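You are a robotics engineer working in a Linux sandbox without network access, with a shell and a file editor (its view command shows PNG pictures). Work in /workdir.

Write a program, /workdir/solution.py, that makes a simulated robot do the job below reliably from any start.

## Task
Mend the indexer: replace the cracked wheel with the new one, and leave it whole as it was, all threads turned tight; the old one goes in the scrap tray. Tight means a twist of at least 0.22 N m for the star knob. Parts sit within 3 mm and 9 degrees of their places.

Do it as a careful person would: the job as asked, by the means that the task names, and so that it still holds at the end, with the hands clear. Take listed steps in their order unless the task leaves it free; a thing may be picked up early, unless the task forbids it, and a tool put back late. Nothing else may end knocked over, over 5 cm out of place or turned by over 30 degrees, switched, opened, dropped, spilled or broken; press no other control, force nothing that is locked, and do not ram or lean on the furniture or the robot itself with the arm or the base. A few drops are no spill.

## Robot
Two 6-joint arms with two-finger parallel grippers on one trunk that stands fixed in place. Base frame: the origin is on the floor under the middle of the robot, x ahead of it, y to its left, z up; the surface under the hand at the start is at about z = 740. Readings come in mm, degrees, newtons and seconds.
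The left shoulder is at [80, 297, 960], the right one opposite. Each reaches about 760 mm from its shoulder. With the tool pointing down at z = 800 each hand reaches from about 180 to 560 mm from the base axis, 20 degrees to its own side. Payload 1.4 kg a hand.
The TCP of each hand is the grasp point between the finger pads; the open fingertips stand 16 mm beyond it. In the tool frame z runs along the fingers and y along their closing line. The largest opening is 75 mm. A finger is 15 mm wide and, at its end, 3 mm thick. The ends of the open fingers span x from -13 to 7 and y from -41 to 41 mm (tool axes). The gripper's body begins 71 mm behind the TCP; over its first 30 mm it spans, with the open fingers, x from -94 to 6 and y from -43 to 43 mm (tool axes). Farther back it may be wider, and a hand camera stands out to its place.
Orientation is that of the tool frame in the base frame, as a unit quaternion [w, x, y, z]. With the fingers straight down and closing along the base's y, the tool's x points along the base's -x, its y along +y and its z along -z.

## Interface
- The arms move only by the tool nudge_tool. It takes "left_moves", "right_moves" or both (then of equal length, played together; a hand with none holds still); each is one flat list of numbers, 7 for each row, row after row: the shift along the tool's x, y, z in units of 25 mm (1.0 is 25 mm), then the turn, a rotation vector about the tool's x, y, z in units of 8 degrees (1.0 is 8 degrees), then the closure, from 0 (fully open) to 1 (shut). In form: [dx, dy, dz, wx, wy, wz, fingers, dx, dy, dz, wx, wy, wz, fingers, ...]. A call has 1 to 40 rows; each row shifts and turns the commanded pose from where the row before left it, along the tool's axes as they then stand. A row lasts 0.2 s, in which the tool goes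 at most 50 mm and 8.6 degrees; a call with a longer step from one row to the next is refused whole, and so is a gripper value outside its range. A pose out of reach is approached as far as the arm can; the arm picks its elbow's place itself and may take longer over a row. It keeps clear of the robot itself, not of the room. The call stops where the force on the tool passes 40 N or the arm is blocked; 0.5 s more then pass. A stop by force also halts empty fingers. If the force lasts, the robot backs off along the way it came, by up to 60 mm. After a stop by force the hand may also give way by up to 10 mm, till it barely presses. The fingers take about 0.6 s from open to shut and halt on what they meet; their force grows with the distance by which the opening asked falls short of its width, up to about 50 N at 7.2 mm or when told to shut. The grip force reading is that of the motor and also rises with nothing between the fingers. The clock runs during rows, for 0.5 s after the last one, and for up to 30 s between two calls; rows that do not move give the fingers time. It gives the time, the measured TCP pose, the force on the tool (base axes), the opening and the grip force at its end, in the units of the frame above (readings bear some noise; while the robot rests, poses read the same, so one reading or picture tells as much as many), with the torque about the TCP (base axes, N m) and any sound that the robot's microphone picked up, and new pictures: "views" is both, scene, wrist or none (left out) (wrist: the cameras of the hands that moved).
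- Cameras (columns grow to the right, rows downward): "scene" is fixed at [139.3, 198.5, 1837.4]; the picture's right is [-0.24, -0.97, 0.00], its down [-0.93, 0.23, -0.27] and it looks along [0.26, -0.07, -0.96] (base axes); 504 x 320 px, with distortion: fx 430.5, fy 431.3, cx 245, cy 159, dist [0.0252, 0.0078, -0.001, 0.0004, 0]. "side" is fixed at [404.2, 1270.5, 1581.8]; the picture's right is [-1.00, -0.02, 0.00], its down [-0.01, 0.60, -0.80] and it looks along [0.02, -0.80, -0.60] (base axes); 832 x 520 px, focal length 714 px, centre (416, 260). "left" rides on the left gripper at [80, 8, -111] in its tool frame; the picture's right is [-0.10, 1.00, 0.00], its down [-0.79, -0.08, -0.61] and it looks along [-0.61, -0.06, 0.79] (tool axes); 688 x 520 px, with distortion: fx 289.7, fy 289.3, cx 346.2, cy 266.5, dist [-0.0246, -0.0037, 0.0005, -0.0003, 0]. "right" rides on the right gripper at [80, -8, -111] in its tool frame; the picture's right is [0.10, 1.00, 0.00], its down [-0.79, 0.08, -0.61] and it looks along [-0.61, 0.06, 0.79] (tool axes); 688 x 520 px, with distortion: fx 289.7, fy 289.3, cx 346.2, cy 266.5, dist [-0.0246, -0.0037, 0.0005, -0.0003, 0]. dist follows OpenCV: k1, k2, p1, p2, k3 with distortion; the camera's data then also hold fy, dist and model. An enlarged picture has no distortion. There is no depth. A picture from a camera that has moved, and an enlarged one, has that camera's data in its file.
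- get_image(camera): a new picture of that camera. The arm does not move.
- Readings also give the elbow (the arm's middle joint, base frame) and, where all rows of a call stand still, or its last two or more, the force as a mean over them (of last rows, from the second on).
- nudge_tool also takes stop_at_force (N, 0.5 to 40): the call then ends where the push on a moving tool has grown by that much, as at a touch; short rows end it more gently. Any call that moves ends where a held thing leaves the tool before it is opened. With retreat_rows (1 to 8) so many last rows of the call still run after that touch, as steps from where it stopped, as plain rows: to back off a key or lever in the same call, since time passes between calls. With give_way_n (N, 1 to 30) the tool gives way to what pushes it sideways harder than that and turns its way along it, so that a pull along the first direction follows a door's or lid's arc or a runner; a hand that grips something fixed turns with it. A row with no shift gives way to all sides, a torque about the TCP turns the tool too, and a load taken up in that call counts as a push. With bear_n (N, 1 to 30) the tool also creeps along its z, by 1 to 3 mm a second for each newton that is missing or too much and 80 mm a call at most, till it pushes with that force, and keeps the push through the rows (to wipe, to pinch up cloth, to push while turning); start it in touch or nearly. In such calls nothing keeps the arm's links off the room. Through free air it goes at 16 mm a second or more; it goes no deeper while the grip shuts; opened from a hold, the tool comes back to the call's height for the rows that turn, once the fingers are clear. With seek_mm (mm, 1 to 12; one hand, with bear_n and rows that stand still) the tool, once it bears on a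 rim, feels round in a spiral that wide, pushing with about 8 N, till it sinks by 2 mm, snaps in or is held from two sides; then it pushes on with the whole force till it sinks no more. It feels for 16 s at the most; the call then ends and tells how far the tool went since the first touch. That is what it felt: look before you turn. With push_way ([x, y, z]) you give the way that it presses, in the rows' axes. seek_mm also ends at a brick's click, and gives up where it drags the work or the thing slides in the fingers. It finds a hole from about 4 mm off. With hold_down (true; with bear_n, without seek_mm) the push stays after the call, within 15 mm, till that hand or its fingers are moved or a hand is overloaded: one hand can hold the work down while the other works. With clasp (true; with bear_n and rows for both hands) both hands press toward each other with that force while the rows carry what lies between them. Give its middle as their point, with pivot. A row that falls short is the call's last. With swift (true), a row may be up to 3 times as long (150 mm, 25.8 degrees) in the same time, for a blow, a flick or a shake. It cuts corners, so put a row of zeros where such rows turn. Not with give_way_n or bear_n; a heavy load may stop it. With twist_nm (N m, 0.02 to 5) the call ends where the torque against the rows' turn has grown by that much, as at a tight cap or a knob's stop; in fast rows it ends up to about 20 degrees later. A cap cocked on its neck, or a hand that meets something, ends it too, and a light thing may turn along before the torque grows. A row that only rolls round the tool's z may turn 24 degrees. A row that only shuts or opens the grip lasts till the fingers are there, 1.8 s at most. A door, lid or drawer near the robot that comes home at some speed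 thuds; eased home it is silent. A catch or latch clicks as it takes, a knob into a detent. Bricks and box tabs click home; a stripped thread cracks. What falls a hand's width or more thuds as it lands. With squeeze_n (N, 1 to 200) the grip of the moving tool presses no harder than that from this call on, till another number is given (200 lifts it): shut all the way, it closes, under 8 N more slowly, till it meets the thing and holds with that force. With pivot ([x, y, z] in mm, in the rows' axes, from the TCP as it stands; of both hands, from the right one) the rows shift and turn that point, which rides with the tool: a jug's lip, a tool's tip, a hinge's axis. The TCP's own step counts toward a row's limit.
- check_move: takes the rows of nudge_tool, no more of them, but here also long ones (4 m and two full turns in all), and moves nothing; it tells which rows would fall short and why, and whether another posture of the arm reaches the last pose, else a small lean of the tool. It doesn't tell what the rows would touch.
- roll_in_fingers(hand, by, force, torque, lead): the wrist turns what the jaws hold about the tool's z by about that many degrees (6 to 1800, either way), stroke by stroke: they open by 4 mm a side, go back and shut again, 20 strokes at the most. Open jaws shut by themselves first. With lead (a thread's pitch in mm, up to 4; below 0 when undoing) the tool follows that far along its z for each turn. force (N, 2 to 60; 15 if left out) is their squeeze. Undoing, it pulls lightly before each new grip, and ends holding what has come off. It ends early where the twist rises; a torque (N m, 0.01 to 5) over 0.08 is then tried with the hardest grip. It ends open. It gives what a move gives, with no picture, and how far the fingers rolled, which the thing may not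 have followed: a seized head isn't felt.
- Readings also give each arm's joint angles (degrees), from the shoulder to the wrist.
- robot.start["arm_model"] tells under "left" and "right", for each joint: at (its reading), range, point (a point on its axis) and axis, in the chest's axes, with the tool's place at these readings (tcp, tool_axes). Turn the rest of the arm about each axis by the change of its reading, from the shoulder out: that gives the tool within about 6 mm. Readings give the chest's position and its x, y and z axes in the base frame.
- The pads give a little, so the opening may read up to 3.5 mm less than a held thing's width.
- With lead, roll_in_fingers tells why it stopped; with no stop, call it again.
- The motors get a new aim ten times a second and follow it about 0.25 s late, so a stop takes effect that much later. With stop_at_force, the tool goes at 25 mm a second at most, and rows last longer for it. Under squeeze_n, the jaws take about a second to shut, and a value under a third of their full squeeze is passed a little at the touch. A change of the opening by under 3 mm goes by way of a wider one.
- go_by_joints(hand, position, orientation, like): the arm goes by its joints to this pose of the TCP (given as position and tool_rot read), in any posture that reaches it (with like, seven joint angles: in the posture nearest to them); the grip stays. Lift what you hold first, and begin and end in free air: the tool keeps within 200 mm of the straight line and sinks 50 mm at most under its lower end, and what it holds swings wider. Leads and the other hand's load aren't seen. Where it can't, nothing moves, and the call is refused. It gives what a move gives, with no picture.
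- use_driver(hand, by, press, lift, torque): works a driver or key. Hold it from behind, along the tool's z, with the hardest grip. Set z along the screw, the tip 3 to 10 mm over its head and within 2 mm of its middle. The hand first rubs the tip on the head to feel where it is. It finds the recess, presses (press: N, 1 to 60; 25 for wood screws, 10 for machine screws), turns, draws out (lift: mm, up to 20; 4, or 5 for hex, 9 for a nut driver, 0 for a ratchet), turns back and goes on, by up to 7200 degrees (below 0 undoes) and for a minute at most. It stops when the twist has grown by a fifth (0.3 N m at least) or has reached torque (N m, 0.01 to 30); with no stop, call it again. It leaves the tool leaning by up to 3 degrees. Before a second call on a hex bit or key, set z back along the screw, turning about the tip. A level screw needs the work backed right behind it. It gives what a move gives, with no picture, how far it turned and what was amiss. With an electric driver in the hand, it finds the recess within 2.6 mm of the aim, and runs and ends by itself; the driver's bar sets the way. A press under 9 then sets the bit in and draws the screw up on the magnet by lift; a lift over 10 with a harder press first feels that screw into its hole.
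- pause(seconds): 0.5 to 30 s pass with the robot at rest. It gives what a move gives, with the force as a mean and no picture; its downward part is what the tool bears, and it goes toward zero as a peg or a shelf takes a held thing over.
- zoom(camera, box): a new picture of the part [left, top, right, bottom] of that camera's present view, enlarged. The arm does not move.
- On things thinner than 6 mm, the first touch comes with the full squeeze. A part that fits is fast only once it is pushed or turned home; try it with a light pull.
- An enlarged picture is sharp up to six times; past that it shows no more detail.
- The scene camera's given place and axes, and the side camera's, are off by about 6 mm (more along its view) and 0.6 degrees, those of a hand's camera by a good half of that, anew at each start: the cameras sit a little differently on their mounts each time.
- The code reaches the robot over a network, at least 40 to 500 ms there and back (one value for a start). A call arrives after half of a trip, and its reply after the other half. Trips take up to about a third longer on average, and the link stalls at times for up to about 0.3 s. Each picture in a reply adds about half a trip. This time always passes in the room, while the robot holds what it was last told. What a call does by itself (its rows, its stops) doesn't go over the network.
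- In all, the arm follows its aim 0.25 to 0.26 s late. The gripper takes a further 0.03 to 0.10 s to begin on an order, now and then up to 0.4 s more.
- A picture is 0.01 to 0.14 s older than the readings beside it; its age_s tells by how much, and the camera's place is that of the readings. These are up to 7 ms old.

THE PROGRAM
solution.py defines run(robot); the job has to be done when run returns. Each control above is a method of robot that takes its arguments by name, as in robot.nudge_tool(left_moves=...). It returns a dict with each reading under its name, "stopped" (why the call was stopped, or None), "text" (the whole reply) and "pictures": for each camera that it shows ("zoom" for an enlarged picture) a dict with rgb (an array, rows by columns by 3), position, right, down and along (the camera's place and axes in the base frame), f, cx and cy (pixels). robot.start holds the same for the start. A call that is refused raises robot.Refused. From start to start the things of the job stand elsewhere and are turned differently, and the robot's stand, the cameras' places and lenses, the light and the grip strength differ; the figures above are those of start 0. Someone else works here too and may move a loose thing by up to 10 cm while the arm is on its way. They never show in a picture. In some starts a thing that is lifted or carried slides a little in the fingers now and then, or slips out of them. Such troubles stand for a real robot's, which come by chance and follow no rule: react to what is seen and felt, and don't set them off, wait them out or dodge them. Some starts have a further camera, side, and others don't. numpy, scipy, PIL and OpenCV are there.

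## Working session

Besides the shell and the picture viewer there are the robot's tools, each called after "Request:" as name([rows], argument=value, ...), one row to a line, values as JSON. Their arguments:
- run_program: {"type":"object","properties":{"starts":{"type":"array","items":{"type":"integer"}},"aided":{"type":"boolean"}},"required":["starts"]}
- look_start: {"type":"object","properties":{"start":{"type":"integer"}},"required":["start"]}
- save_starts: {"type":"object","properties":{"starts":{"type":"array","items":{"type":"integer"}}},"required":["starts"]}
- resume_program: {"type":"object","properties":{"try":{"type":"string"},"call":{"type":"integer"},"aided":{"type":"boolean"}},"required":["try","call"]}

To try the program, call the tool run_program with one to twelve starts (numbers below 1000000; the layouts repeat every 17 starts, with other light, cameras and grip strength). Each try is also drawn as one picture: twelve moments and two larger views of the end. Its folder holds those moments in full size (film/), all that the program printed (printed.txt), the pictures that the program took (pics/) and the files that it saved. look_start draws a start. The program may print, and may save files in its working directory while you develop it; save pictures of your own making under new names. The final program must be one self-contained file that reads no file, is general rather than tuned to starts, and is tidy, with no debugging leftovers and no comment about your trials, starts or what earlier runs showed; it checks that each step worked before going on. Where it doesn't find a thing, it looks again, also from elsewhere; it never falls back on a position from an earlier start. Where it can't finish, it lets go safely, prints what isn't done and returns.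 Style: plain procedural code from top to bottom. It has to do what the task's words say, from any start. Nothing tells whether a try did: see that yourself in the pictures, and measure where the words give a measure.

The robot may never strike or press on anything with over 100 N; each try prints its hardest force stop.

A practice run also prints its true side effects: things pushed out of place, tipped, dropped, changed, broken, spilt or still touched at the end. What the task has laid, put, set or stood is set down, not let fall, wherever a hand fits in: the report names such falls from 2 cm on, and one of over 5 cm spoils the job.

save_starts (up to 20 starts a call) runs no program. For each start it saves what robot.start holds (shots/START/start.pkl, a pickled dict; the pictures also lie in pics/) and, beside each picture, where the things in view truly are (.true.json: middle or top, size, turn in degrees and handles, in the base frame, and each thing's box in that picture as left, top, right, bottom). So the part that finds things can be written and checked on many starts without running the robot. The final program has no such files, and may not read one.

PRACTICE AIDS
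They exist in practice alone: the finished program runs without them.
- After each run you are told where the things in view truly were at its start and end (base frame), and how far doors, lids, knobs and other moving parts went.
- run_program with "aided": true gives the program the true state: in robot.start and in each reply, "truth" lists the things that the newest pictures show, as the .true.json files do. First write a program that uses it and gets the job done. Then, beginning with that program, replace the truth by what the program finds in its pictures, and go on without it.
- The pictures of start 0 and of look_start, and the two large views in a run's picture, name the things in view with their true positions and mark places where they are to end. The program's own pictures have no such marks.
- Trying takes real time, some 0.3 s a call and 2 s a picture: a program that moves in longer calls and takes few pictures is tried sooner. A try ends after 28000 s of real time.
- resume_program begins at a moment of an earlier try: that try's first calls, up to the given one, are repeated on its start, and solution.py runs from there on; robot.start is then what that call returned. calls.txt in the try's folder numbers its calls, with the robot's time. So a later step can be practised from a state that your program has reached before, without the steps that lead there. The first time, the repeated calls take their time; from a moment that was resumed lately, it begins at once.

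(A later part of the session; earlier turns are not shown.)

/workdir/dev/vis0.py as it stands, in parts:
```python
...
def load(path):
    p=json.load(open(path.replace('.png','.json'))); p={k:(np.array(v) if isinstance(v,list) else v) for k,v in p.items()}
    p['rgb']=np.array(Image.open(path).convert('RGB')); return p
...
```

View /tmp/m.jpg

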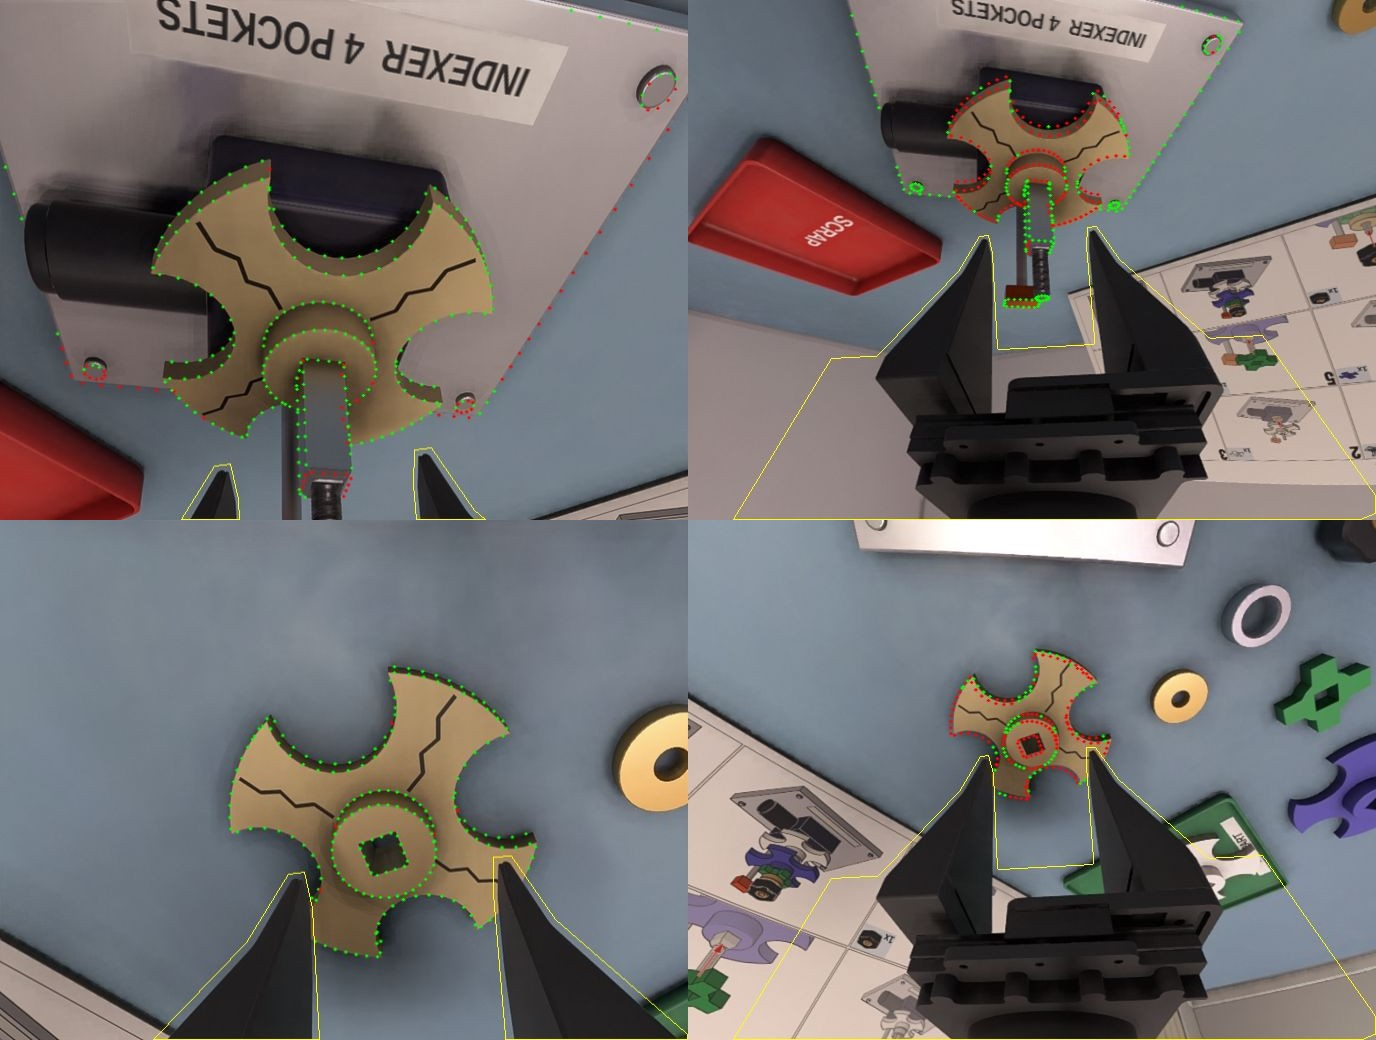

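```bash
cd /workdir; cat > /tmp/t.py <<'EOF'
import pickle,glob,numpy as np,sys
from scipy.spatial.transform import Rotation as R
np.set_printoptions(precision=2,suppress=True,linewidth=200)
allv=[]
for r in sorted(glob.glob('/workdir/runs/019_*')):
  for f in sorted(glob.glob(r+'/fit*.pkl')):
    d=pickle.load(open(f,'rb')); 
    if len(d['pictures'])<2: continue
    n=d['hand']['name']; rd=d['reading']; w,x,y,z=rd[n+'_tool_rot']; M=R.from_quat([x,y,z,w]).as_matrix()
    loc=[M.T@(np.array(p['position'])-rd[n+'_position']) for p in d['pictures']]
    allv.append((f,loc[0],loc[1],d['things'][0]['match'],n))
  for n in ('left','right'):
    A=[a for a in allv if a[0].startswith(r) and a[4]==n]
    if not A: continue
    med=np.median([a[1] for a in A],0)
    for a in A:
        e0,e1=np.linalg.norm(a[1]-med),np.linalg.norm(a[2]-med)
        if max(e0,e1)>0.6: print(a[0][-22:],n,a[1]-med,a[2]-med,round(a[3],2))
print(len(allv)); print(d['pictures'][0].keys(), d['pictures'][0].get('age_s'))
EOF
python3 /tmp/t.py; cat runs/019_start44/pics/166_zoom.json | head -c 900
```

```text
019_start35/fit008.pkl left [ 1.05  0.89 -0.25] [ 1.05  0.89 -0.25] 0.92
019_start35/fit009.pkl left [1.31 1.17 0.01] [ 1.44  1.35 -0.01] 0.89
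019_start35/fit010.pkl left [ 0.76  3.58 -0.08] [ 1.05  3.84 -0.4 ] 0.86
019_start35/fit011.pkl left [ 0.94  3.36 -0.35] [ 1.01  3.86 -0.18] 0.89
019_start35/fit012.pkl left [ 1.34  3.37 -0.14] [ 1.18  3.86 -0.07] 0.92
019_start35/fit013.pkl left [1.03 3.3  0.01] [0.87 4.04 0.57] 0.9
019_start35/fit014.pkl left [ 1.32  3.36 -0.16] [ 1.28  4.02 -0.3 ] 0.87
019_start35/fit015.pkl left [ 1.14  2.79 -0.08] [ 1.15  3.37 -0.21] 0.9
019_start35/fit016.pkl left [ 0.8   2.29 -0.22] [ 0.72  3.05 -0.17] 0.78
019_start35/fit017.pkl left [ 1.06  3.28 -0.01] [1.04 3.73 0.06] 0.87
019_start35/fit018.pkl left [ 0.74  2.21 -0.37] [ 0.92  3.11 -0.52] 0.64
019_start35/fit019.pkl left [ 0.74  2.21 -0.37] [ 0.92  3.11 -0.52] 0.64
019_start35/fit020.pkl left [ 1.51 -1.75 -0.  ] [ 1.55 -1.66  0.  ] 0.92
019_start35/fit021.pkl left [-0.98 -1.02 -0.07] [-0.99 -1.02  0.03] 0.88
019_start35/fit022.pkl left [-0.52 -0.97 -0.25] [-0.52 -0.97 -0.25] 0.93
019_start35/fit023.pkl left [-0.48 -1.14  0.37] [-0.64 -0.99  0.37] 0.92
019_start35/fit024.pkl left [-0.73 -1.26  0.2 ] [-0.73 -1.26  0.3 ] 0.93
019_start35/fit025.pkl left [-0.25 -0.57 -0.7 ] [-0.21 -0.48 -0.79] 0.91
019_start35/fit026.pkl left [-0.87  0.21 -0.24] [-0.92  0.3  -0.25] 0.86
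019_start35/fit027.pkl left [-0.55 -0.19 -0.48] [-0.5  -0.28 -0.57] 0.95
019_start35/fit028.pkl left [-0.27  0.87  0.17] [-0.27  0.88  0.27] 0.97
019_start35/fit029.pkl left [-0.23  0.9   0.29] [-0.23  0.91  0.39] 0.95
019_start35/fit030.pkl left [-0.16  0.87 -0.41] [-0.16  0.87 -0.41] 0.97
019_start35/fit031.pkl left [-0.54 -1.65  0.13] [-0.54 -1.65  0.13] 0.98
019_start35/fit032.pkl left [ 0.3  -1.22 -0.25] [ 0.3  -1.22 -0.25] 0.98
019_start35/fit033.pkl left [-0.23 -1.86  0.43] [-0.22 -1.96  0.53] 0.91
019_start35/fit034.pkl left [-0.   -1.27  0.3 ] [-0.   -1.27  0.3 ] 0.88
019_start35/fit035.pkl left [ 0.22 -1.32 -0.09] [ 0.22 -1.31 -0.19] 0.93
019_start35/fit036.pkl left [ 0.74 -1.86  0.26] [ 0.73 -1.86  0.36] 0.96
019_start35/fit037.pkl left [ 1.24 -1.89 -0.13] [ 1.25 -1.89 -0.23] 0.92
019_start35/fit038.pkl left [ 1.37 -1.84 -0.19] [ 1.35 -1.94 -0.09] 0.82
019_start35/fit039.pkl left [ 1.15 -1.65 -0.29] [ 1.15 -1.65 -0.19] 0.83
019_start35/fit040.pkl left [ 1.09 -1.34  0.1 ] [ 1.09 -1.34  0.1 ] 0.91
019_start35/fit041.pkl left [-1.36 -0.18  0.35] [-1.45 -0.12  0.45] 0.9
019_start35/fit042.pkl left [-0.37 -0.72 -0.05] [-0.37 -0.72 -0.05] 0.92
019_start35/fit043.pkl left [-0.47 -0.96  0.91] [-0.49 -1.06  0.92] 0.94
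019_start35/fit044.pkl left [-0.02 -0.47  0.84] [ 0.04 -0.59  0.82] 0.92
019_start35/fit045.pkl left [-0.02 -0.77  0.13] [-0.05 -0.77  0.03] 0.95
019_start35/fit046.pkl left [ 0.88 -1.74  0.52] [ 0.91 -1.74  0.62] 0.92
019_start35/fit047.pkl left [ 1.01 -1.87 -0.51] [ 1.01 -1.87 -0.51] 0.94
019_start35/fit048.pkl left [ 0.33 -1.63  0.08] [ 0.33 -1.63  0.18] 0.97
019_start35/fit049.pkl left [ 0.5  -1.82  0.06] [ 0.57 -1.89  0.06] 0.97
019_start35/fit050.pkl left [ 0.95 -1.98 -0.01] [ 0.95 -1.98 -0.01] 0.94
019_start35/fit051.pkl left [-0.41  0.92  0.25] [-0.51  0.9   0.24] 0.95
019_start35/fit052.pkl left [-0.87  0.47 -1.12] [-0.73  0.39 -1.31] 0.97
019_start35/fit061.pkl left [-0.26 -1.58  0.03] [-0.37 -1.57  0.23] 0.89
019_start35/fit062.pkl left [-0.31 -0.94  0.32] [-0.31 -0.94  0.32] 0.94
019_start35/fit063.pkl left [-0.83 -1.1  -0.94] [-0.72 -1.12 -1.13] 0.97
019_start35/fit064.pkl left [0.8  1.25 0.03] [0.73 1.33 0.02] 0.98
019_start35/fit065.pkl left [ 0.83  0.91 -0.23] [ 0.83  0.91 -0.23] 0.96
019_start35/fit066.pkl left [ 0.65  1.31 -0.22] [ 0.65  1.31 -0.22] 0.97
019_start35/fit067.pkl left [ 0.97  1.28 -0.05] [ 0.9   1.21 -0.04] 0.96
019_start35/fit068.pkl left [ 0.75  1.2  -0.04] [0.75 1.21 0.06] 0.95
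019_start35/fit069.pkl left [0.71 1.27 0.01] [0.71 1.27 0.01] 0.91
019_start35/fit070.pkl left [ 0.77  0.74 -0.19] [ 0.77  0.73 -0.29] 0.91
019_start35/fit071.pkl left [0.18 1.32 0.03] [0.18 1.32 0.03] 0.92
019_start35/fit072.pkl left [0.06 0.83 0.07] [0.06 0.83 0.07] 0.88
019_start35/fit073.pkl left [ 0.33  0.79 -0.25] [ 0.33  0.78 -0.35] 0.97
019_start35/fit075.pkl left [ 0.15  1.   -0.03] [ 0.15  0.99 -0.13] 0.91
019_start35/fit076.pkl left [-0.48  0.58 -0.24] [-0.48  0.59 -0.14] 0.86
019_start35/fit078.pkl left [-0.31  0.92  0.11] [-0.31  0.92  0.11] 0.86
019_start35/fit079.pkl left [-0.14  0.62  0.  ] [-0.14  0.62  0.  ] 0.9
019_start35/fit081.pkl left [-0.59  0.27  0.36] [-0.54  0.18  0.37] 0.95
019_start35/fit082.pkl left [-0.54 -0.3   0.03] [-0.23 -0.47 -0.07] 0.96
019_start35/fit083.pkl left [ 0.21  0.74 -0.4 ] [ 0.31  0.71 -0.39] 0.97
019_start35/fit084.pkl left [0.01 0.96 0.41] [0.01 0.95 0.31] 0.95
019_start35/fit085.pkl left [0.15 0.75 0.17] [0.05 0.78 0.16] 0.97
019_start35/fit086.pkl left [ 0.1   1.04 -0.09] [ 0.1   1.04 -0.19] 0.96
019_start35/fit087.pkl left [-0.01  0.69 -0.1 ] [-0.01  0.69  0.  ] 0.96
019_start35/fit088.pkl left [0.21 1.3  0.04] [0.21 1.31 0.14] 0.95
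019_start35/fit089.pkl left [-0.04  1.11  0.18] [-0.04  1.11  0.28] 0.96
019_start35/fit090.pkl left [ 0.3   0.79 -0.32] [ 0.27  0.69 -0.41] 0.92
019_start35/fit091.pkl left [-0.41 -1.72  0.44] [-0.51 -1.74  0.43] 0.99
019_start35/fit092.pkl left [-0.1  -1.6   0.41] [-0.1  -1.6   0.41] 0.98
019_start35/fit093.pkl left [ 0.01 -1.49 -0.21] [ 0.02 -1.49 -0.31] 0.98
019_start35/fit094.pkl left [-0.22  0.89 -0.28] [-0.22  0.99 -0.29] 0.98
019_start35/fit095.pkl left [-0.3   0.57  0.15] [-0.3   0.57  0.15] 0.99
019_start35/fit096.pkl left [-0.26  0.73  0.03] [-0.26  0.73  0.03] 0.98
019_start35/fit097.pkl left [-0.09  0.77  0.37] [-0.1   0.78  0.47] 0.98
019_start35/fit098.pkl left [-0.36  0.45 -0.23] [-0.36  0.45 -0.23] 0.99
019_start35/fit100.pkl left [-0.7   0.65  0.21] [-0.7   0.65  0.21] 0.99
019_start35/fit102.pkl left [-0.46  0.91 -0.31] [-0.46  0.9  -0.41] 0.81
019_start35/fit103.pkl left [-0.86 -0.92  0.12] [-0.87 -1.07  0.12] 0.89
019_start35/fit104.pkl left [-0.7   0.    0.04] [-0.63  0.07  0.04] 0.94
019_start35/fit105.pkl left [-0.52 -0.43  0.91] [-0.59 -0.49  0.91] 0.89
019_start35/fit108.pkl left [-0.97 -0.2   0.28] [-0.98 -0.2   0.38] 0.36
019_start35/fit109.pkl left [-0.97 -0.2   0.28] [-0.98 -0.2   0.38] 0.94
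019_start35/fit110.pkl left [-0.89 -0.31 -0.08] [-0.82 -0.39 -0.07] 0.9
019_start35/fit111.pkl left [-0.32 -0.79 -0.09] [-0.32 -0.79 -0.09] 0.9
019_start35/fit112.pkl left [-0.73 -0.74  0.32] [-0.74 -0.88  0.43] 0.91
019_start35/fit113.pkl left [-0.84 -0.33 -0.38] [-0.84 -0.33 -0.38] 0.91
019_start35/fit114.pkl left [-0.48 -0.29  0.24] [-0.48 -0.29  0.24] 0.9
019_start35/fit115.pkl left [ 1.35 -3.3   0.15] [ 1.29 -3.47 -0.16] 0.88
019_start35/fit116.pkl left [ 2.   -3.79 -0.06] [ 2.06 -4.24  0.01] 0.89
019_start35/fit117.pkl left [ 1.34 -3.78  0.06] [ 1.33 -4.09 -0.06] 0.89
019_start35/fit118.pkl left [ 1.26 -4.18  0.13] [ 1.32 -4.63  0.1 ] 0.92
019_start35/fit119.pkl left [ 1.52 -3.86 -0.07] [ 1.5  -4.49 -0.01] 0.91
019_start35/fit120.pkl left [ 1.45 -3.72 -0.  ] [ 1.78 -4.6   0.13] 0.83
019_start35/fit121.pkl left [ 1.49 -2.69  0.35] [ 1.87 -3.12  0.02] 0.84
019_start35/fit122.pkl left [ 1.3  -3.57 -0.09] [ 1.42 -4.14 -0.12] 0.88
019_start35/fit123.pkl left [ 1.59 -2.52 -0.07] [ 1.62 -2.74 -0.08] 0.94
019_start35/fit124.pkl left [ 1.01 -1.63  0.55] [ 1.01 -1.93  0.33] 0.86
019_start36/fit008.pkl left [ 0.76 -1.39 -0.32] [ 0.76 -1.39 -0.32] 0.9
019_start36/fit009.pkl left [ 0.79 -0.79 -0.04] [ 0.85 -0.71 -0.03] 0.89
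019_start36/fit010.pkl left [1.07 0.03 0.01] [0.98 1.16 0.14] 0.71
019_start36/fit011.pkl left [1.07 0.03 0.01] [0.98 1.16 0.14] 0.71
019_start36/fit012.pkl left [ 1.1  -0.18  0.05] [0.8  0.86 0.18] 0.78
019_start36/fit013.pkl left [ 0.97 -0.01 -0.18] [ 1.04  0.98 -0.06] 0.73
019_start36/fit014.pkl left [ 0.97 -0.01 -0.18] [ 1.04  0.98 -0.06] 0.74
019_start36/fit015.pkl left [ 0.88 -0.07 -0.1 ] [0.88 0.84 0.13] 0.79
019_start36/fit016.pkl left [ 0.97 -0.01 -0.18] [ 0.84  0.76 -0.27] 0.8
019_start36/fit017.pkl left [ 0.61 -0.2   0.14] [ 0.53  0.93 -0.03] 0.79
019_start36/fit018.pkl left [ 1.25 -0.06  0.01] [1.03 0.92 0.04] 0.83
019_start36/fit019.pkl left [ 0.98 -0.31 -0.05] [0.76 0.81 0.18] 0.86
019_start36/fit020.pkl left [0.92 0.34 0.12] [0.66 0.96 0.23] 0.82
019_start36/fit021.pkl left [-1.4  -1.64 -0.19] [-1.4  -1.54 -0.29] 0.86
019_start36/fit022.pkl left [-1.45  0.19  0.24] [-1.55  0.19  0.25] 0.89
019_start36/fit023.pkl left [-1.2   0.37 -0.35] [-1.1   0.38 -0.36] 0.91
019_start36/fit024.pkl left [-1.39 -0.19 -0.32] [-1.49 -0.2  -0.12] 0.91
019_start36/fit025.pkl left [-1.44  0.22 -0.08] [-1.44  0.12  0.02] 0.9
019_start36/fit026.pkl left [-0.91  0.33 -0.01] [-0.91  0.33 -0.11] 0.87
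019_start36/fit027.pkl left [-1.53  0.    0.12] [-1.72 -0.06  0.32] 0.84
019_start36/fit028.pkl left [-1.42 -0.02  0.05] [-1.33  0.01 -0.05] 0.89
019_start36/fit029.pkl left [-2.   -0.31  0.17] [-2.   -0.31  0.37] 0.95
019_start36/fit030.pkl left [-1.93 -0.6  -0.13] [-2.01 -0.65 -0.02] 0.98
019_start36/fit031.pkl left [-1.58  0.06 -0.  ] [-1.5   0.11 -0.1 ] 0.95
019_start36/fit032.pkl left [-1.47  0.04 -0.04] [-1.59  0.11  0.16] 0.98
019_start36/fit033.pkl left [-1.68 -0.27 -0.12] [-1.58 -0.24 -0.22] 0.98
019_start36/fit034.pkl left [-1.72 -0.01 -0.04] [-1.53  0.37  0.15] 0.9
019_start36/fit035.pkl left [-1.62  0.03  0.37] [-1.62  0.03  0.37] 0.92
019_start36/fit036.pkl left [-1.44 -0.32  0.19] [-1.38 -0.2   0.08] 0.93
019_start36/fit037.pkl left [-1.86 -1.01  0.33] [-2.06 -1.1   0.54] 0.93
019_start36/fit038.pkl left [-1.3  -1.   -0.13] [-1.24 -0.93 -0.23] 0.93
019_start36/fit039.pkl left [-1.81 -0.78  0.53] [-1.92 -0.97  0.63] 0.76
019_start36/fit040.pkl left [-1.58 -0.66 -0.25] [-1.67 -0.71 -0.15] 0.81
019_start36/fit041.pkl left [-2.17 -0.18 -0.27] [-2.09 -0.13 -0.37] 0.93
019_start36/fit042.pkl left [-1.69 -0.84  0.05] [-1.76 -0.91  0.15] 0.88
019_start36/fit043.pkl left [-1.6  -0.83  0.06] [-1.54 -0.76 -0.24] 0.89
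019_start36/fit044.pkl left [ 0.67 -0.08 -0.06] [0.69 0.02 0.04] 0.93
019_start36/fit045.pkl left [ 0.72 -0.49  0.06] [ 0.76 -0.29  0.17] 0.93
019_start36/fit046.pkl left [ 1.21 -0.58 -0.19] [ 1.18 -0.68 -0.29] 0.98
019_start36/fit047.pkl left [ 0.34  0.18 -0.01] [0.22 0.57 0.1 ] 0.94
019_start36/fit048.pkl left [ 0.77  0.19 -0.02] [ 0.87  0.11 -0.13] 0.94
019_start36/fit054.pkl left [ 1.15 -1.27  0.25] [ 1.07 -1.36  0.55] 0.93
019_start36/fit055.pkl left [ 0.94 -1.34 -0.53] [ 0.94 -1.34 -0.53] 0.92
019_start36/fit056.pkl left [ 0.9  -1.04 -0.16] [ 0.9  -1.04 -0.16] 0.93
019_start36/fit057.pkl left [ 1.06 -1.23 -0.29] [ 1.13 -1.16 -0.28] 0.92
019_start36/fit058.pkl left [ 1.17 -1.41  0.02] [ 1.17 -1.41  0.02] 0.92
019_start36/fit059.pkl left [ 1.08 -1.11  0.18] [ 1.08 -1.11  0.18] 0.9
019_start36/fit060.pkl left [ 0.99 -1.65  0.21] [ 0.92 -1.72  0.21] 0.85
019_start36/fit061.pkl left [0.   0.37 0.3 ] [-0.11  0.54  0.41] 0.34
019_start36/fit062.pkl left [0.   0.37 0.3 ] [-0.11  0.54  0.41] 0.83
019_start36/fit064.pkl left [ 0.13  0.9  -0.29] [ 0.18  0.83 -0.5 ] 0.81
019_start36/fit066.pkl left [0.19 0.28 0.44] [0.28 0.34 0.64] 0.84
019_start36/fit071.pkl left [0.02 0.6  0.22] [-0.09  0.77  0.22] 0.59
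019_start36/fit072.pkl left [0.02 0.6  0.22] [-0.09  0.77  0.22] 0.91
019_start36/fit073.pkl left [0.37 0.63 0.03] [0.37 0.63 0.03] 0.93
019_start36/fit074.pkl left [0.16 0.51 0.34] [0.13 0.38 0.23] 0.97
019_start36/fit075.pkl left [ 0.57 -0.48  0.08] [ 0.58 -0.58  0.07] 0.94
019_start36/fit076.pkl left [0.72 0.   0.12] [0.72 0.   0.12] 0.95
019_start36/fit077.pkl left [ 0.71  0.11 -0.18] [ 0.71  0.11 -0.18] 0.96
019_start36/fit078.pkl left [ 1.04 -0.31  0.26] [ 1.15 -0.51  0.45] 0.96
019_start36/fit081.pkl left [ 0.63 -0.09 -0.23] [ 0.72 -0.08 -0.34] 0.95
019_start36/fit082.pkl left [ 0.58  0.17 -0.12] [0.67 0.2  0.08] 0.41
019_start36/fit083.pkl left [ 0.58  0.17 -0.12] [0.67 0.2  0.08] 0.98
019_start36/fit093.pkl left [-0.08  0.54  0.07] [-0.18  0.71  0.18] 0.89
019_start36/fit096.pkl left [-0.74  0.02 -0.08] [-0.69 -0.19 -0.08] 0.87
019_start36/fit097.pkl left [-0.94  0.36  0.07] [-0.92  0.46  0.07] 0.86
019_start36/fit098.pkl left [-0.94  0.46 -0.02] [-0.94  0.46 -0.02] 0.93
019_start36/fit099.pkl left [-0.66  0.61  0.2 ] [-0.66  0.61  0.2 ] 0.94
019_start36/fit100.pkl left [-0.78  0.41 -0.05] [-0.68  0.38 -0.15] 0.93
019_start36/fit101.pkl left [-0.88  0.08  0.37] [-1.09  0.03  0.47] 0.91
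019_start36/fit102.pkl left [-0.99  0.37  0.13] [-0.99  0.37  0.23] 0.9
019_start36/fit103.pkl left [-0.69  0.7   0.19] [-0.59  0.68  0.09] 0.86
019_start36/fit104.pkl left [-1.13  0.21  0.02] [-1.25  0.14  0.12] 0.85
019_start36/fit105.pkl left [-1.15  0.41  0.28] [-1.15  0.41  0.38] 0.84
019_start36/fit106.pkl left [-1.08  0.66 -0.01] [-1.08  0.66 -0.01] 0.84
019_start36/fit107.pkl left [-0.93  0.36 -0.2 ] [-0.93  0.36 -0.2 ] 0.85
019_start36/fit108.pkl left [-0.67  0.26  0.15] [-0.67  0.26  0.15] 0.85
019_start36/fit109.pkl left [-1.37 -2.11  0.13] [-1.26 -3.1   0.26] 0.77
019_start36/fit110.pkl left [-1.6  -2.37  0.06] [-1.49 -3.17 -0.02] 0.78
019_start36/fit111.pkl left [-1.48 -2.2   0.06] [-1.27 -2.59  0.27] 0.84
019_start36/fit112.pkl left [-1.73 -2.23 -0.19] [-1.71 -3.23 -0.37] 0.73
019_start36/fit113.pkl left [-1.73 -2.23 -0.19] [-1.71 -3.23 -0.37] 0.75
019_start36/fit114.pkl left [-1.67 -2.75 -0.07] [-1.44 -3.75 -0.24] 0.74
019_start36/fit115.pkl left [-1.67 -2.75 -0.07] [-1.44 -3.75 -0.24] 0.74
019_start36/fit116.pkl left [-1.41 -2.81 -0.07] [-1.29 -3.41 -0.16] 0.79
019_start36/fit117.pkl left [-1.48 -2.82  0.04] [-1.46 -3.72  0.06] 0.74
019_start36/fit118.pkl left [-1.48 -2.82  0.04] [-1.46 -3.72  0.06] 0.74
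019_start36/fit119.pkl left [-1.18 -2.94 -0.01] [-1.26 -3.84  0.02] 0.73
019_start36/fit120.pkl left [-1.18 -2.94 -0.01] [-1.26 -3.84  0.02] 0.73
019_start36/fit121.pkl left [-1.43 -2.72  0.  ] [-1.5  -3.63 -0.08] 0.72
019_start36/fit122.pkl left [-1.43 -2.72  0.  ] [-1.5  -3.63 -0.08] 0.73
019_start36/fit123.pkl left [-1.43 -2.4  -0.1 ] [-1.5  -3.69  0.13] 0.72
019_start36/fit124.pkl left [-1.43 -2.4  -0.1 ] [-1.5  -3.69  0.13] 0.72
019_start37/fit008.pkl left [-0.55 -1.7  -0.09] [-0.55 -1.7  -0.09] 0.96
019_start37/fit009.pkl left [-0.79 -1.88 -0.13] [-0.79 -1.88 -0.13] 0.92
019_start37/fit010.pkl left [-0.42 -0.3  -0.17] [-0.36  0.76 -0.21] 0.76
019_start37/fit011.pkl left [-0.85 -0.42  0.14] [-0.88  0.44  0.19] 0.87
019_start37/fit012.pkl left [-0.66 -0.57  0.02] [-0.56  0.26  0.17] 0.7
019_start37/fit013.pkl left [-0.66 -0.57  0.02] [-0.56  0.26  0.17] 0.7
019_start37/fit014.pkl left [-0.92 -0.36 -0.27] [-0.94  0.64 -0.21] 0.54
019_start37/fit015.pkl left [-0.92 -0.36 -0.27] [-0.94  0.64 -0.21] 0.82
019_start37/fit016.pkl left [-0.56 -0.29  0.26] [-0.56  0.85  0.33] 0.73
019_start37/fit017.pkl left [-0.56 -0.29  0.26] [-0.56  0.85  0.33] 0.74
019_start37/fit018.pkl left [-0.25 -0.44  0.09] [-0.26  0.85 -0.03] 0.65
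019_start37/fit019.pkl left [-0.25 -0.44  0.09] [-0.26  0.85 -0.03] 0.71
019_start37/fit020.pkl left [-1.01 -0.58  0.35] [-1.2   0.32  0.11] 0.74
< truncated lines 209-626 >
019_start44/fit008.pkl left [ 0.02 -1.45 -0.39] [ 0.02 -1.45 -0.39] 0.93
019_start44/fit009.pkl left [-0.38 -1.58 -0.13] [-0.38 -1.58 -0.13] 0.94
019_start44/fit010.pkl left [ 0.06 -0.01  0.09] [-0.04  0.2   1.19] 0.89
019_start44/fit011.pkl left [-0.18 -0.73  0.52] [-0.22 -0.16  0.53] 0.88
019_start44/fit012.pkl left [-0.17  0.34 -0.31] [-0.14  0.98 -0.41] 0.8
019_start44/fit013.pkl left [-0.16 -1.26  0.42] [-0.18 -0.83  0.13] 0.89
019_start44/fit014.pkl left [-0.02 -1.1  -0.25] [ 0.03 -0.74 -0.24] 0.91
019_start44/fit015.pkl left [-0.02  0.24 -0.41] [-0.05  0.66 -0.31] 0.91
019_start44/fit016.pkl left [-0.54 -1.2   0.62] [-0.56 -0.77  0.13] 0.83
019_start44/fit017.pkl left [-0.25  0.42 -0.01] [-0.28  0.7  -0.01] 0.91
019_start44/fit018.pkl left [ 0.04  0.49 -0.11] [-0.25  0.62 -0.31] 0.89
019_start44/fit019.pkl left [-0.5   0.73  0.14] [-0.5   0.73  0.04] 0.89
019_start44/fit020.pkl left [0.87 0.2  0.01] [0.86 0.   0.11] 0.89
019_start44/fit021.pkl left [1.45 0.01 0.02] [ 1.45  0.01 -0.08] 0.93
019_start44/fit022.pkl left [ 0.61 -0.04  0.19] [ 0.51 -0.05  0.19] 0.93
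019_start44/fit023.pkl left [ 0.91 -0.03 -0.16] [ 0.91 -0.03 -0.06] 0.93
019_start44/fit024.pkl left [ 1.16  0.07 -0.41] [ 1.37 -0.12 -0.52] 0.83
019_start44/fit025.pkl left [1.09 0.18 0.01] [1.09 0.18 0.01] 0.85
019_start45/fit008.pkl left [-0.58 -0.66 -0.25] [-0.58 -0.66 -0.25] 0.91
019_start45/fit009.pkl left [-0.19 -1.05 -0.22] [-0.25 -0.97 -0.22] 0.89
019_start45/fit010.pkl left [-0.66  1.03 -0.1 ] [-0.85  1.81  0.03] 0.89
019_start45/fit011.pkl left [-0.33  1.2  -0.  ] [-0.23  2.27 -0.36] 0.81
019_start45/fit012.pkl left [-0.25  0.96  0.23] [-0.37  1.37  0.75] 0.92
019_start45/fit013.pkl left [-0.18  1.03  0.13] [-0.16  1.89 -0.14] 0.75
019_start45/fit014.pkl left [-0.42  0.78 -0.33] [-0.39  1.77 -0.19] 0.83
019_start45/fit015.pkl left [-0.19  1.07 -0.26] [-0.07  2.27 -0.02] 0.78
019_start45/fit016.pkl left [-0.28  1.16  0.57] [-0.53  2.16  0.61] 0.74
019_start45/fit017.pkl left [-0.28  1.16  0.57] [-0.53  2.16  0.61] 0.75
019_start45/fit018.pkl left [-0.47  0.7   0.07] [-0.66  1.63  0.  ] 0.76
019_start45/fit019.pkl left [-0.5   0.57  0.23] [-0.76  1.43  0.16] 0.79
019_start45/fit020.pkl left [-1.24  0.94  0.02] [-1.23  1.04 -0.08] 0.9
019_start45/fit021.pkl left [-0.62  1.56  0.12] [-0.61  1.56  0.22] 0.89
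019_start45/fit022.pkl left [ 0.    1.12 -0.14] [ 0.    1.12 -0.14] 0.9
019_start45/fit023.pkl left [0.22 1.35 0.2 ] [0.23 1.55 0.19] 0.87
019_start45/fit024.pkl left [-0.12  1.33 -0.07] [-0.12  1.33 -0.07] 0.85
019_start45/fit025.pkl left [ 0.12  1.53 -0.62] [ 0.01  1.52 -0.92] 0.8
019_start45/fit026.pkl left [-0.14  1.17  0.24] [-0.24  1.18  0.34] 0.93
019_start45/fit027.pkl left [ 0.17  1.22 -0.25] [-0.15  1.22 -0.74] 0.87
019_start45/fit028.pkl left [-0.24  1.33  0.14] [-0.34  1.24  0.24] 0.95
019_start45/fit029.pkl left [-0.05  1.07  0.43] [-0.05  1.07  0.43] 0.96
019_start45/fit030.pkl left [-0.08  1.48 -0.38] [-0.08  1.48 -0.38] 0.98
019_start45/fit031.pkl left [-0.25  1.18  0.12] [-0.24  1.29  0.22] 0.98
019_start45/fit032.pkl left [ 0.02  1.   -0.11] [ 0.01  0.99 -0.21] 0.98
019_start45/fit033.pkl left [-0.63  1.3   0.45] [-0.83  1.31  0.65] 0.87
019_start45/fit034.pkl left [ 0.    1.31 -0.01] [ 0.    1.31 -0.01] 0.93
019_start45/fit035.pkl left [ 0.19  1.34 -0.22] [ 0.3   1.33 -0.32] 0.94
019_start45/fit036.pkl left [-0.96  1.59  0.33] [-1.05  1.55  0.53] 0.95
019_start45/fit037.pkl left [-0.38  1.01 -0.14] [-0.34  0.91 -0.44] 0.92
019_start45/fit038.pkl left [-1.62  0.56 -0.39] [-1.63  0.46 -0.39] 0.8
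019_start45/fit039.pkl left [-1.28  0.99 -0.04] [-1.28  0.99 -0.04] 0.9
019_start45/fit040.pkl left [-1.41  0.85  0.04] [-1.41  0.95  0.04] 0.95
019_start45/fit041.pkl left [-0.53  1.25  0.17] [-0.63  1.23  0.27] 0.96
019_start45/fit042.pkl left [-0.04  1.37 -0.14] [-0.04  1.37 -0.14] 0.86
019_start45/fit043.pkl left [-0.65 -0.87  0.09] [-0.72 -0.8   0.09] 0.93
019_start45/fit045.pkl left [-0.21 -1.    0.14] [-0.21 -1.    0.14] 0.96
019_start45/fit046.pkl left [0.52 0.25 0.28] [0.52 0.25 0.28] 0.95
019_start45/fit047.pkl left [ 0.88  0.43 -0.2 ] [ 0.88  0.43 -0.3 ] 0.97
019_start45/fit056.pkl left [-1.82  0.32  0.07] [-1.83  0.32  0.17] 0.9
019_start45/fit057.pkl left [-1.03  0.85  0.37] [-0.55  0.99  0.98] 0.87
019_start45/fit058.pkl left [-1.54  0.43 -0.39] [-1.45  0.47 -0.39] 0.96
019_start45/fit059.pkl left [-0.13 -0.55  0.04] [-0.27 -0.55  0.25] 0.94
019_start45/fit060.pkl left [-0.45 -1.3  -0.13] [-0.52 -1.22 -0.13] 0.95
019_start45/fit061.pkl left [-0.12 -0.31 -0.49] [-0.13 -0.31 -0.59] 0.94
019_start45/fit062.pkl left [-0.57 -0.58 -0.2 ] [-0.57 -0.59 -0.1 ] 0.94
019_start45/fit063.pkl left [-0.28 -0.56 -0.29] [-0.28 -0.56 -0.29] 0.95
019_start45/fit064.pkl left [-0.51 -0.57  0.31] [-0.51 -0.57  0.31] 0.87
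019_start45/fit065.pkl left [-0.3  -0.51 -0.16] [-0.3  -0.51 -0.16] 0.91
019_start45/fit069.pkl left [ 0.48 -0.56  0.11] [ 0.47 -0.76  0.01] 0.87
019_start45/fit070.pkl left [ 0.66 -0.33  0.  ] [ 0.65 -0.33 -0.1 ] 0.83
019_start45/fit071.pkl left [ 0.56 -0.53  0.42] [ 0.57 -0.63  0.62] 0.77
019_start45/fit074.pkl left [ 0.61 -0.49 -0.11] [ 0.61 -0.49 -0.11] 0.91
019_start45/fit079.pkl left [ 0.71 -0.17  0.2 ] [ 0.71 -0.17  0.2 ] 0.87
019_start45/fit081.pkl left [ 0.56 -0.3   0.04] [ 0.57 -0.3   0.14] 0.83
019_start45/fit084.pkl left [ 0.58 -0.31  0.11] [ 0.58 -0.31  0.11] 0.89
019_start45/fit085.pkl left [0.5 0.3 0. ] [0.48 0.4  0.  ] 0.92
019_start45/fit088.pkl left [ 0.15  1.09 -0.05] [0.07 1.14 0.05] 0.96
019_start45/fit089.pkl left [0.07 0.91 0.06] [0.35 0.77 0.35] 0.96
019_start45/fit090.pkl left [ 0.58  0.5  -0.13] [ 0.58  0.5  -0.23] 0.97
019_start45/fit092.pkl left [-0.43 -0.69 -0.05] [-0.43 -0.69  0.05] 0.96
019_start45/fit093.pkl left [-0.27 -0.69  0.2 ] [-0.27 -0.69  0.2 ] 0.97
019_start45/fit094.pkl left [-0.21 -0.72  0.11] [-0.21 -0.72  0.11] 0.97
019_start45/fit095.pkl left [-0.11 -0.78 -0.2 ] [-0.11 -0.78 -0.2 ] 0.96
019_start45/fit096.pkl left [-0.79 -0.72 -0.13] [-0.79 -0.87 -0.13] 0.94
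019_start45/fit100.pkl left [ 0.71 -0.74 -0.33] [ 0.8  -0.94 -0.34] 0.99
019_start45/fit103.pkl left [ 0.61 -0.35 -0.01] [ 0.62 -0.35  0.09] 0.98
019_start45/fit111.pkl left [-0.04 -0.49 -0.25] [-0.07 -0.58 -0.25] 0.95
019_start45/fit113.pkl left [0.6  0.83 0.01] [0.6  0.83 0.01] 0.95
019_start45/fit114.pkl left [ 0.26  0.95 -0.21] [ 0.26  0.95 -0.21] 0.89
019_start45/fit115.pkl left [ 0.58  0.86 -0.1 ] [0.89 0.79 0.09] 0.93
019_start45/fit116.pkl left [ 0.34  0.75 -0.07] [0.35 0.75 0.03] 0.92
019_start45/fit117.pkl left [ 0.27  0.82 -0.16] [ 0.27  0.82 -0.16] 0.93
019_start45/fit118.pkl left [ 0.5   0.73 -0.26] [ 0.5   0.73 -0.36] 0.95
019_start45/fit119.pkl left [-0.21  0.92  0.  ] [-0.21  0.92  0.1 ] 0.3
019_start45/fit120.pkl left [-0.21  0.92  0.  ] [-0.21  0.92  0.1 ] 0.95
019_start45/fit121.pkl left [0.39 0.83 0.27] [0.39 0.83 0.27] 0.88
019_start45/fit122.pkl left [0.71 0.73 0.01] [ 0.7   0.73 -0.09] 0.91
019_start45/fit123.pkl left [ 0.22  0.67 -0.42] [ 0.24  0.53 -0.51] 0.88
019_start45/fit124.pkl left [0.35 0.51 0.05] [0.35 0.51 0.05] 0.9
019_start45/fit125.pkl left [0.5  0.84 0.15] [0.5  0.84 0.15] 0.88
019_start45/fit126.pkl left [0.55 1.04 0.34] [0.55 1.04 0.34] 0.89
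019_start45/fit128.pkl left [-1.26 -0.81 -0.03] [-1.23 -1.61 -0.11] 0.81
019_start45/fit129.pkl left [-1.42 -0.89 -0.13] [-1.28 -1.51 -0.11] 0.89
019_start45/fit130.pkl left [-1.59 -0.81  0.07] [-1.44 -1.42  0.09] 0.85
019_start45/fit131.pkl left [-1.52 -0.9   0.08] [-1.49 -1.81 -0.01] 0.75
019_start45/fit132.pkl left [-1.52 -0.9   0.08] [-1.49 -1.81 -0.01] 0.75
019_start45/fit133.pkl left [-1.1  -0.59  0.11] [-0.97 -1.4   0.23] 0.77
019_start45/fit134.pkl left [-1.32 -0.85 -0.12] [-1.5  -1.64 -0.11] 0.77
019_start45/fit135.pkl left [-1.08 -0.43  0.09] [-1.06 -1.44  0.  ] 0.88
019_start45/fit136.pkl left [-1.1  -1.14 -0.13] [-1.06 -1.74 -0.12] 0.8
019_start45/fit137.pkl left [-1.27 -1.05 -0.05] [-1.15 -1.97 -0.02] 0.75
019_start45/fit138.pkl left [-1.02 -0.53  0.35] [-1.02 -1.42  0.86] 0.84
019_start45/fit054.pkl right [-0.03 -0.17 -0.  ] [-0.2  -0.72  0.3 ] 0.94
019_start45/fit055.pkl right [0.7  0.28 0.  ] [0.7  0.28 0.  ] 0.92
019_start47/fit008.pkl left [-0.39 -1.87 -0.01] [-0.39 -1.87 -0.01] 0.85
019_start47/fit009.pkl left [-0.59 -1.76  0.01] [-0.59 -1.76  0.01] 0.93
019_start47/fit010.pkl left [-0.77 -0.13 -0.12] [-0.6   0.63 -0.03] 0.69
019_start47/fit011.pkl left [-0.77 -0.13 -0.12] [-0.6   0.63 -0.03] 0.7
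019_start47/fit012.pkl left [-0.31 -0.41 -0.07] [-0.59  0.57  0.14] 0.76
019_start47/fit013.pkl left [-0.76 -0.28  0.09] [-1.05  0.93  0.11] 0.66
019_start47/fit014.pkl left [-0.76 -0.28  0.09] [-1.05  0.93  0.11] 0.65
019_start47/fit015.pkl left [-0.37 -0.27 -0.21] [-0.55  0.53 -0.1 ] 0.78
019_start47/fit016.pkl left [-0.73  0.32 -0.16] [-0.79  1.08 -0.16] 0.77
019_start47/fit017.pkl left [-0.74 -0.43 -0.21] [-0.64  0.42 -0.51] 0.71
019_start47/fit018.pkl left [-0.74 -0.43 -0.21] [-0.64  0.42 -0.51] 0.71
019_start47/fit019.pkl left [-0.32 -0.11 -0.04] [-0.55  0.56 -0.02] 0.84
019_start47/fit020.pkl left [-0.65 -0.51 -0.15] [-0.45  0.61 -0.16] 0.67
019_start47/fit021.pkl left [-0.65 -0.51 -0.15] [-0.45  0.61 -0.16] 0.67
019_start47/fit022.pkl left [-0.77  0.   -0.45] [-0.91  0.71 -0.24] 0.72
019_start47/fit023.pkl left [-0.77  0.   -0.45] [-0.91  0.71 -0.24] 0.74
019_start47/fit024.pkl left [-0.5   0.42 -0.27] [-0.46  0.52 -0.26] 0.92
019_start47/fit025.pkl left [ 0.91 -0.48  0.09] [ 1.05 -0.42  0.29] 0.85
019_start47/fit026.pkl left [ 1.28 -0.39 -0.26] [ 1.27 -0.4  -0.36] 0.91
019_start47/fit027.pkl left [ 1.13 -0.9   0.33] [ 1.13 -0.9   0.33] 0.87
019_start47/fit028.pkl left [ 1.27 -0.47  0.04] [ 1.21 -0.55  0.05] 0.93
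019_start47/fit029.pkl left [ 1.12 -0.67 -0.14] [ 1.18 -0.59 -0.15] 0.81
019_start47/fit031.pkl left [-0.08  0.53 -0.22] [-0.15  0.6  -0.32] 0.9
019_start47/fit034.pkl left [ 0.26  0.68 -0.55] [ 0.28  0.82 -0.65] 0.95
019_start47/fit035.pkl left [-0.18  0.26  0.46] [-0.27  0.22  0.56] 0.98
019_start47/fit036.pkl left [ 0.02  0.56 -0.55] [ 0.02  0.55 -0.65] 0.99
019_start47/fit037.pkl left [0.09 0.5  0.37] [-0.01  0.45  0.47] 0.8
019_start47/fit039.pkl left [ 0.35  0.35 -0.33] [ 0.39  0.48 -0.32] 0.91
019_start47/fit041.pkl left [ 0.34  0.47 -0.27] [ 0.43  0.52 -0.38] 0.93
019_start47/fit042.pkl left [0.16 0.61 0.24] [0.08 0.55 0.34] 0.83
019_start47/fit044.pkl left [ 0.29  1.01 -0.46] [ 0.3   1.01 -0.56] 0.97
019_start47/fit045.pkl left [ 0.42 -1.47 -0.45] [ 0.42 -1.36 -0.35] 0.93
019_start47/fit046.pkl left [ 0.61 -1.73  0.2 ] [ 0.7  -1.73  0.1 ] 0.87
019_start47/fit055.pkl left [-0.29  0.51  0.22] [-0.43  0.36  0.31] 0.8
019_start47/fit057.pkl left [0.16 0.72 0.05] [0.16 0.72 0.05] 0.92
019_start47/fit058.pkl left [-0.66 -0.33  0.05] [-0.6  -0.46  0.05] 0.95
019_start47/fit059.pkl left [-0.68  0.34 -0.35] [-0.87  0.4  -0.35] 0.92
019_start47/fit061.pkl left [-0.6   0.46  0.04] [-0.61  0.46  0.14] 0.92
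019_start47/fit066.pkl left [-0.62  0.14 -0.24] [-0.62  0.14 -0.24] 0.88
019_start47/fit069.pkl left [ 0.45  0.41 -1.26] [ 0.45  0.41 -1.26] 0.88
019_start47/fit072.pkl left [0.16 0.47 0.24] [0.16 0.61 0.74] 0.88
019_start47/fit075.pkl left [-0.    0.93  0.99] [0.28 0.94 1.39] 0.7
019_start47/fit076.pkl left [-0.    0.93  0.99] [0.28 0.94 1.39] 0.71
019_start47/fit077.pkl left [-0.27  0.57 -0.04] [-0.27  0.57 -0.04] 0.95
019_start47/fit078.pkl left [ 0.35  0.19 -0.4 ] [ 0.49  0.05 -0.5 ] 0.94
019_start47/fit081.pkl left [ 0.07  0.68 -0.17] [ 0.07  0.68 -0.17] 0.93
019_start47/fit085.pkl left [-0.1   0.52  0.59] [-0.02  0.58  0.79] 0.47
019_start47/fit086.pkl left [-0.1   0.52  0.59] [-0.02  0.58  0.79] 0.99
019_start47/fit087.pkl left [0.8  0.74 0.03] [0.8  0.74 0.03] 0.96
019_start47/fit088.pkl left [ 0.7  -0.07 -0.44] [ 0.79 -0.03 -0.54] 1.0
019_start47/fit090.pkl left [0.42 0.46 0.26] [0.42 0.46 0.26] 0.99
019_start47/fit091.pkl left [-0.09  0.6  -0.23] [-0.16  0.53 -0.23] 0.98
019_start47/fit095.pkl left [-0.    0.59 -0.14] [ 0.    0.59 -0.34] 0.97
019_start47/fit098.pkl left [ 0.09  0.66 -0.27] [ 0.09  0.66 -0.37] 0.81
019_start47/fit099.pkl left [ 1.19 -0.28 -0.13] [ 1.19  0.01 -0.04] 0.81
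019_start47/fit100.pkl left [ 1.11 -1.25 -0.21] [ 1.11 -1.25 -0.21] 0.77
019_start47/fit101.pkl left [ 1.08 -1.04 -0.06] [ 1.08 -1.04 -0.16] 0.74
019_start47/fit102.pkl left [ 1.08 -1.04 -0.06] [ 1.08 -1.04 -0.16] 0.74
019_start47/fit103.pkl left [ 1.43 -0.89  0.21] [ 1.43 -0.89  0.21] 0.74
019_start47/fit104.pkl left [ 1.43 -0.89  0.21] [ 1.43 -0.89  0.21] 0.74
019_start47/fit105.pkl left [ 1.08 -0.93  0.31] [ 1.31 -0.96  1.1 ] 0.72
019_start47/fit106.pkl left [ 1.08 -0.93  0.31] [ 1.31 -0.96  1.1 ] 0.71
019_start47/fit107.pkl left [ 1.02 -0.92 -0.32] [ 1.02 -0.92 -0.32] 0.86
019_start47/fit108.pkl left [ 1.06 -0.89  0.05] [ 1.13 -0.83 -0.06] 0.87
019_start47/fit109.pkl left [ 1.11 -0.89  0.21] [ 1.12 -0.88  0.31] 0.88
019_start47/fit110.pkl left [ 1.2  -0.95  0.17] [ 1.2  -0.95  0.17] 0.85
019_start47/fit111.pkl left [ 1.39 -0.89 -0.28] [ 1.39 -0.9  -0.38] 0.88
019_start47/fit112.pkl left [ 1.05 -1.31  0.04] [ 1.05 -1.44  0.14] 0.87
019_start47/fit113.pkl left [ 0.87 -0.74  0.1 ] [ 0.87 -0.74  0.1 ] 0.9
019_start47/fit114.pkl left [ 0.93 -0.97 -0.09] [ 0.86 -0.89  0.  ] 0.91
019_start47/fit115.pkl left [ 0.83 -0.88 -0.14] [ 0.83 -0.88 -0.14] 0.9
019_start47/fit116.pkl left [-0.55 -1.24  0.09] [-0.68 -2.15 -0.02] 0.75
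019_start47/fit117.pkl left [-0.55 -1.24  0.09] [-0.68 -2.15 -0.02] 0.74
019_start47/fit118.pkl left [-0.61 -1.33  0.29] [-0.46 -2.12 -0.02] 0.69
019_start47/fit119.pkl left [-0.61 -1.33  0.29] [-0.46 -2.12 -0.02] 0.69
019_start47/fit120.pkl left [-0.2  -1.16 -0.06] [ 0.09 -2.12  0.04] 0.77
019_start47/fit121.pkl left [-0.33 -1.5  -0.13] [-0.29 -2.26 -0.14] 0.81
019_start47/fit122.pkl left [-0.25 -1.41  0.08] [-0.34 -2.23  0.16] 0.76
019_start47/fit123.pkl left [-0.44 -1.78  0.01] [-0.27 -2.48 -0.09] 0.68
019_start47/fit124.pkl left [-0.44 -1.78  0.01] [-0.27 -2.48 -0.09] 0.69
019_start47/fit125.pkl left [-0.34 -0.99  0.11] [-0.29 -1.75  0.  ] 0.67
019_start47/fit126.pkl left [-0.34 -0.99  0.11] [-0.29 -1.75  0.  ] 0.67
019_start47/fit127.pkl left [-0.33 -1.35  0.06] [-0.34 -1.67  0.15] 0.86
019_start47/fit128.pkl left [-0.61 -1.23  0.33] [-0.33 -1.96 -0.08] 0.68
019_start47/fit129.pkl left [-0.61 -1.23  0.33] [-0.33 -1.96 -0.08] 0.68
019_start47/fit130.pkl left [-0.25 -1.6   0.11] [ 0.01 -2.65  0.2 ] 0.72
019_start47/fit131.pkl left [-0.25 -1.6   0.11] [ 0.01 -2.65  0.2 ] 0.72
019_start47/fit051.pkl right [0.   0.16 0.1 ] [-0.05  0.25  0.61] 0.91
019_start47/fit052.pkl right [ 0.4  -0.29 -0.85] [ 0.31 -0.25 -0.84] 0.93
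019_start47/fit053.pkl right [-0.27  0.19  0.78] [-0.27  0.09  0.98] 0.96
1035
dict_keys(['position', 'right', 'down', 'along', 'f', 'cx', 'cy', 'age_s', 'png']) 0.085
{"position": [292.4, 217.6, 1035.5], "right": [-0.3006, 0.9537, 0.0046], "down": [0.7437, 0.2315, 0.6272], "along": [0.5972, 0.1919, -0.7788], "f": 1415.7, "cx": 589.3, "cy": 674.0, "age_s": 0.026}
```

```bash
cd /workdir; grep -l -i "keys\|dict_" runs/00*/printed.txt | head; grep -h -i -m3 "dict_keys\|zoom" runs/00[1-4]*/printed.txt | cut -c1-500 | head -6; grep -n "get_image\|zoom" dev/lib0.py dev/e[1-4].py | head
```

```text
runs/003_start2/printed.txt
dict_keys(['stopped', 'text', 'time_s', 'left_position', 'left_tool_rot', 'left_ft_force', 'left_mean force', 'left_ft_torque', 'left_finger_gap', 'left_grip_force', 'left_joint angles', 'left_elbow', 'right_position', 'right_tool_rot', 'right_ft_force', 'right_mean force', 'right_ft_torque', 'right_finger_gap', 'right_grip_force', 'right_joint angles', 'right_elbow', "left joints allow a turn about the tool's z of", 'chest position', 'chest axes', 'pictures'])
dev/lib0.py:36:def zoom_at(robot,cam,pic,X,r):
dev/lib0.py:40:    return robot.zoom(camera=cam,box=[float(max(0,u-hw)),float(max(0,v-hh)),float(min(W,u+hw)),float(min(H,v+hh))])
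dev/e1.py:9:        z1=zoom_at(robot,'left',r['pictures']['left'],c-[0,0,30],125)
dev/e1.py:10:        z2=zoom_at(robot,'left',r['pictures']['left'],c+[0,0,35],65)
dev/e2.py:28:        pic=robot.get_image(camera='right')['pictures']['right']
dev/e2.py:29:        zoom_at(robot,'right',pic,L.p+[0,0,25],70)
dev/e2.py:30:        robot.zoom(camera='left',box=[230,180,470,361])
```

```bash
cd /workdir; cat > solution.py <<'EOF'
import time
def run(robot):
    r=robot.get_image(camera='left'); print([k for k in r if k.startswith(('left','time'))], r.get('time_s'))
    time.sleep(0.6)
    r=robot.zoom(camera='left',box=[100,100,300,250]); print([k for k in r if k.startswith(('left','time'))], r.get('time_s'))
    r=robot.zoom(camera='left',box=[100,100,300,250]); print(r.get('time_s'), r['text'][:300])
EOF
```

```text
(no output)
```

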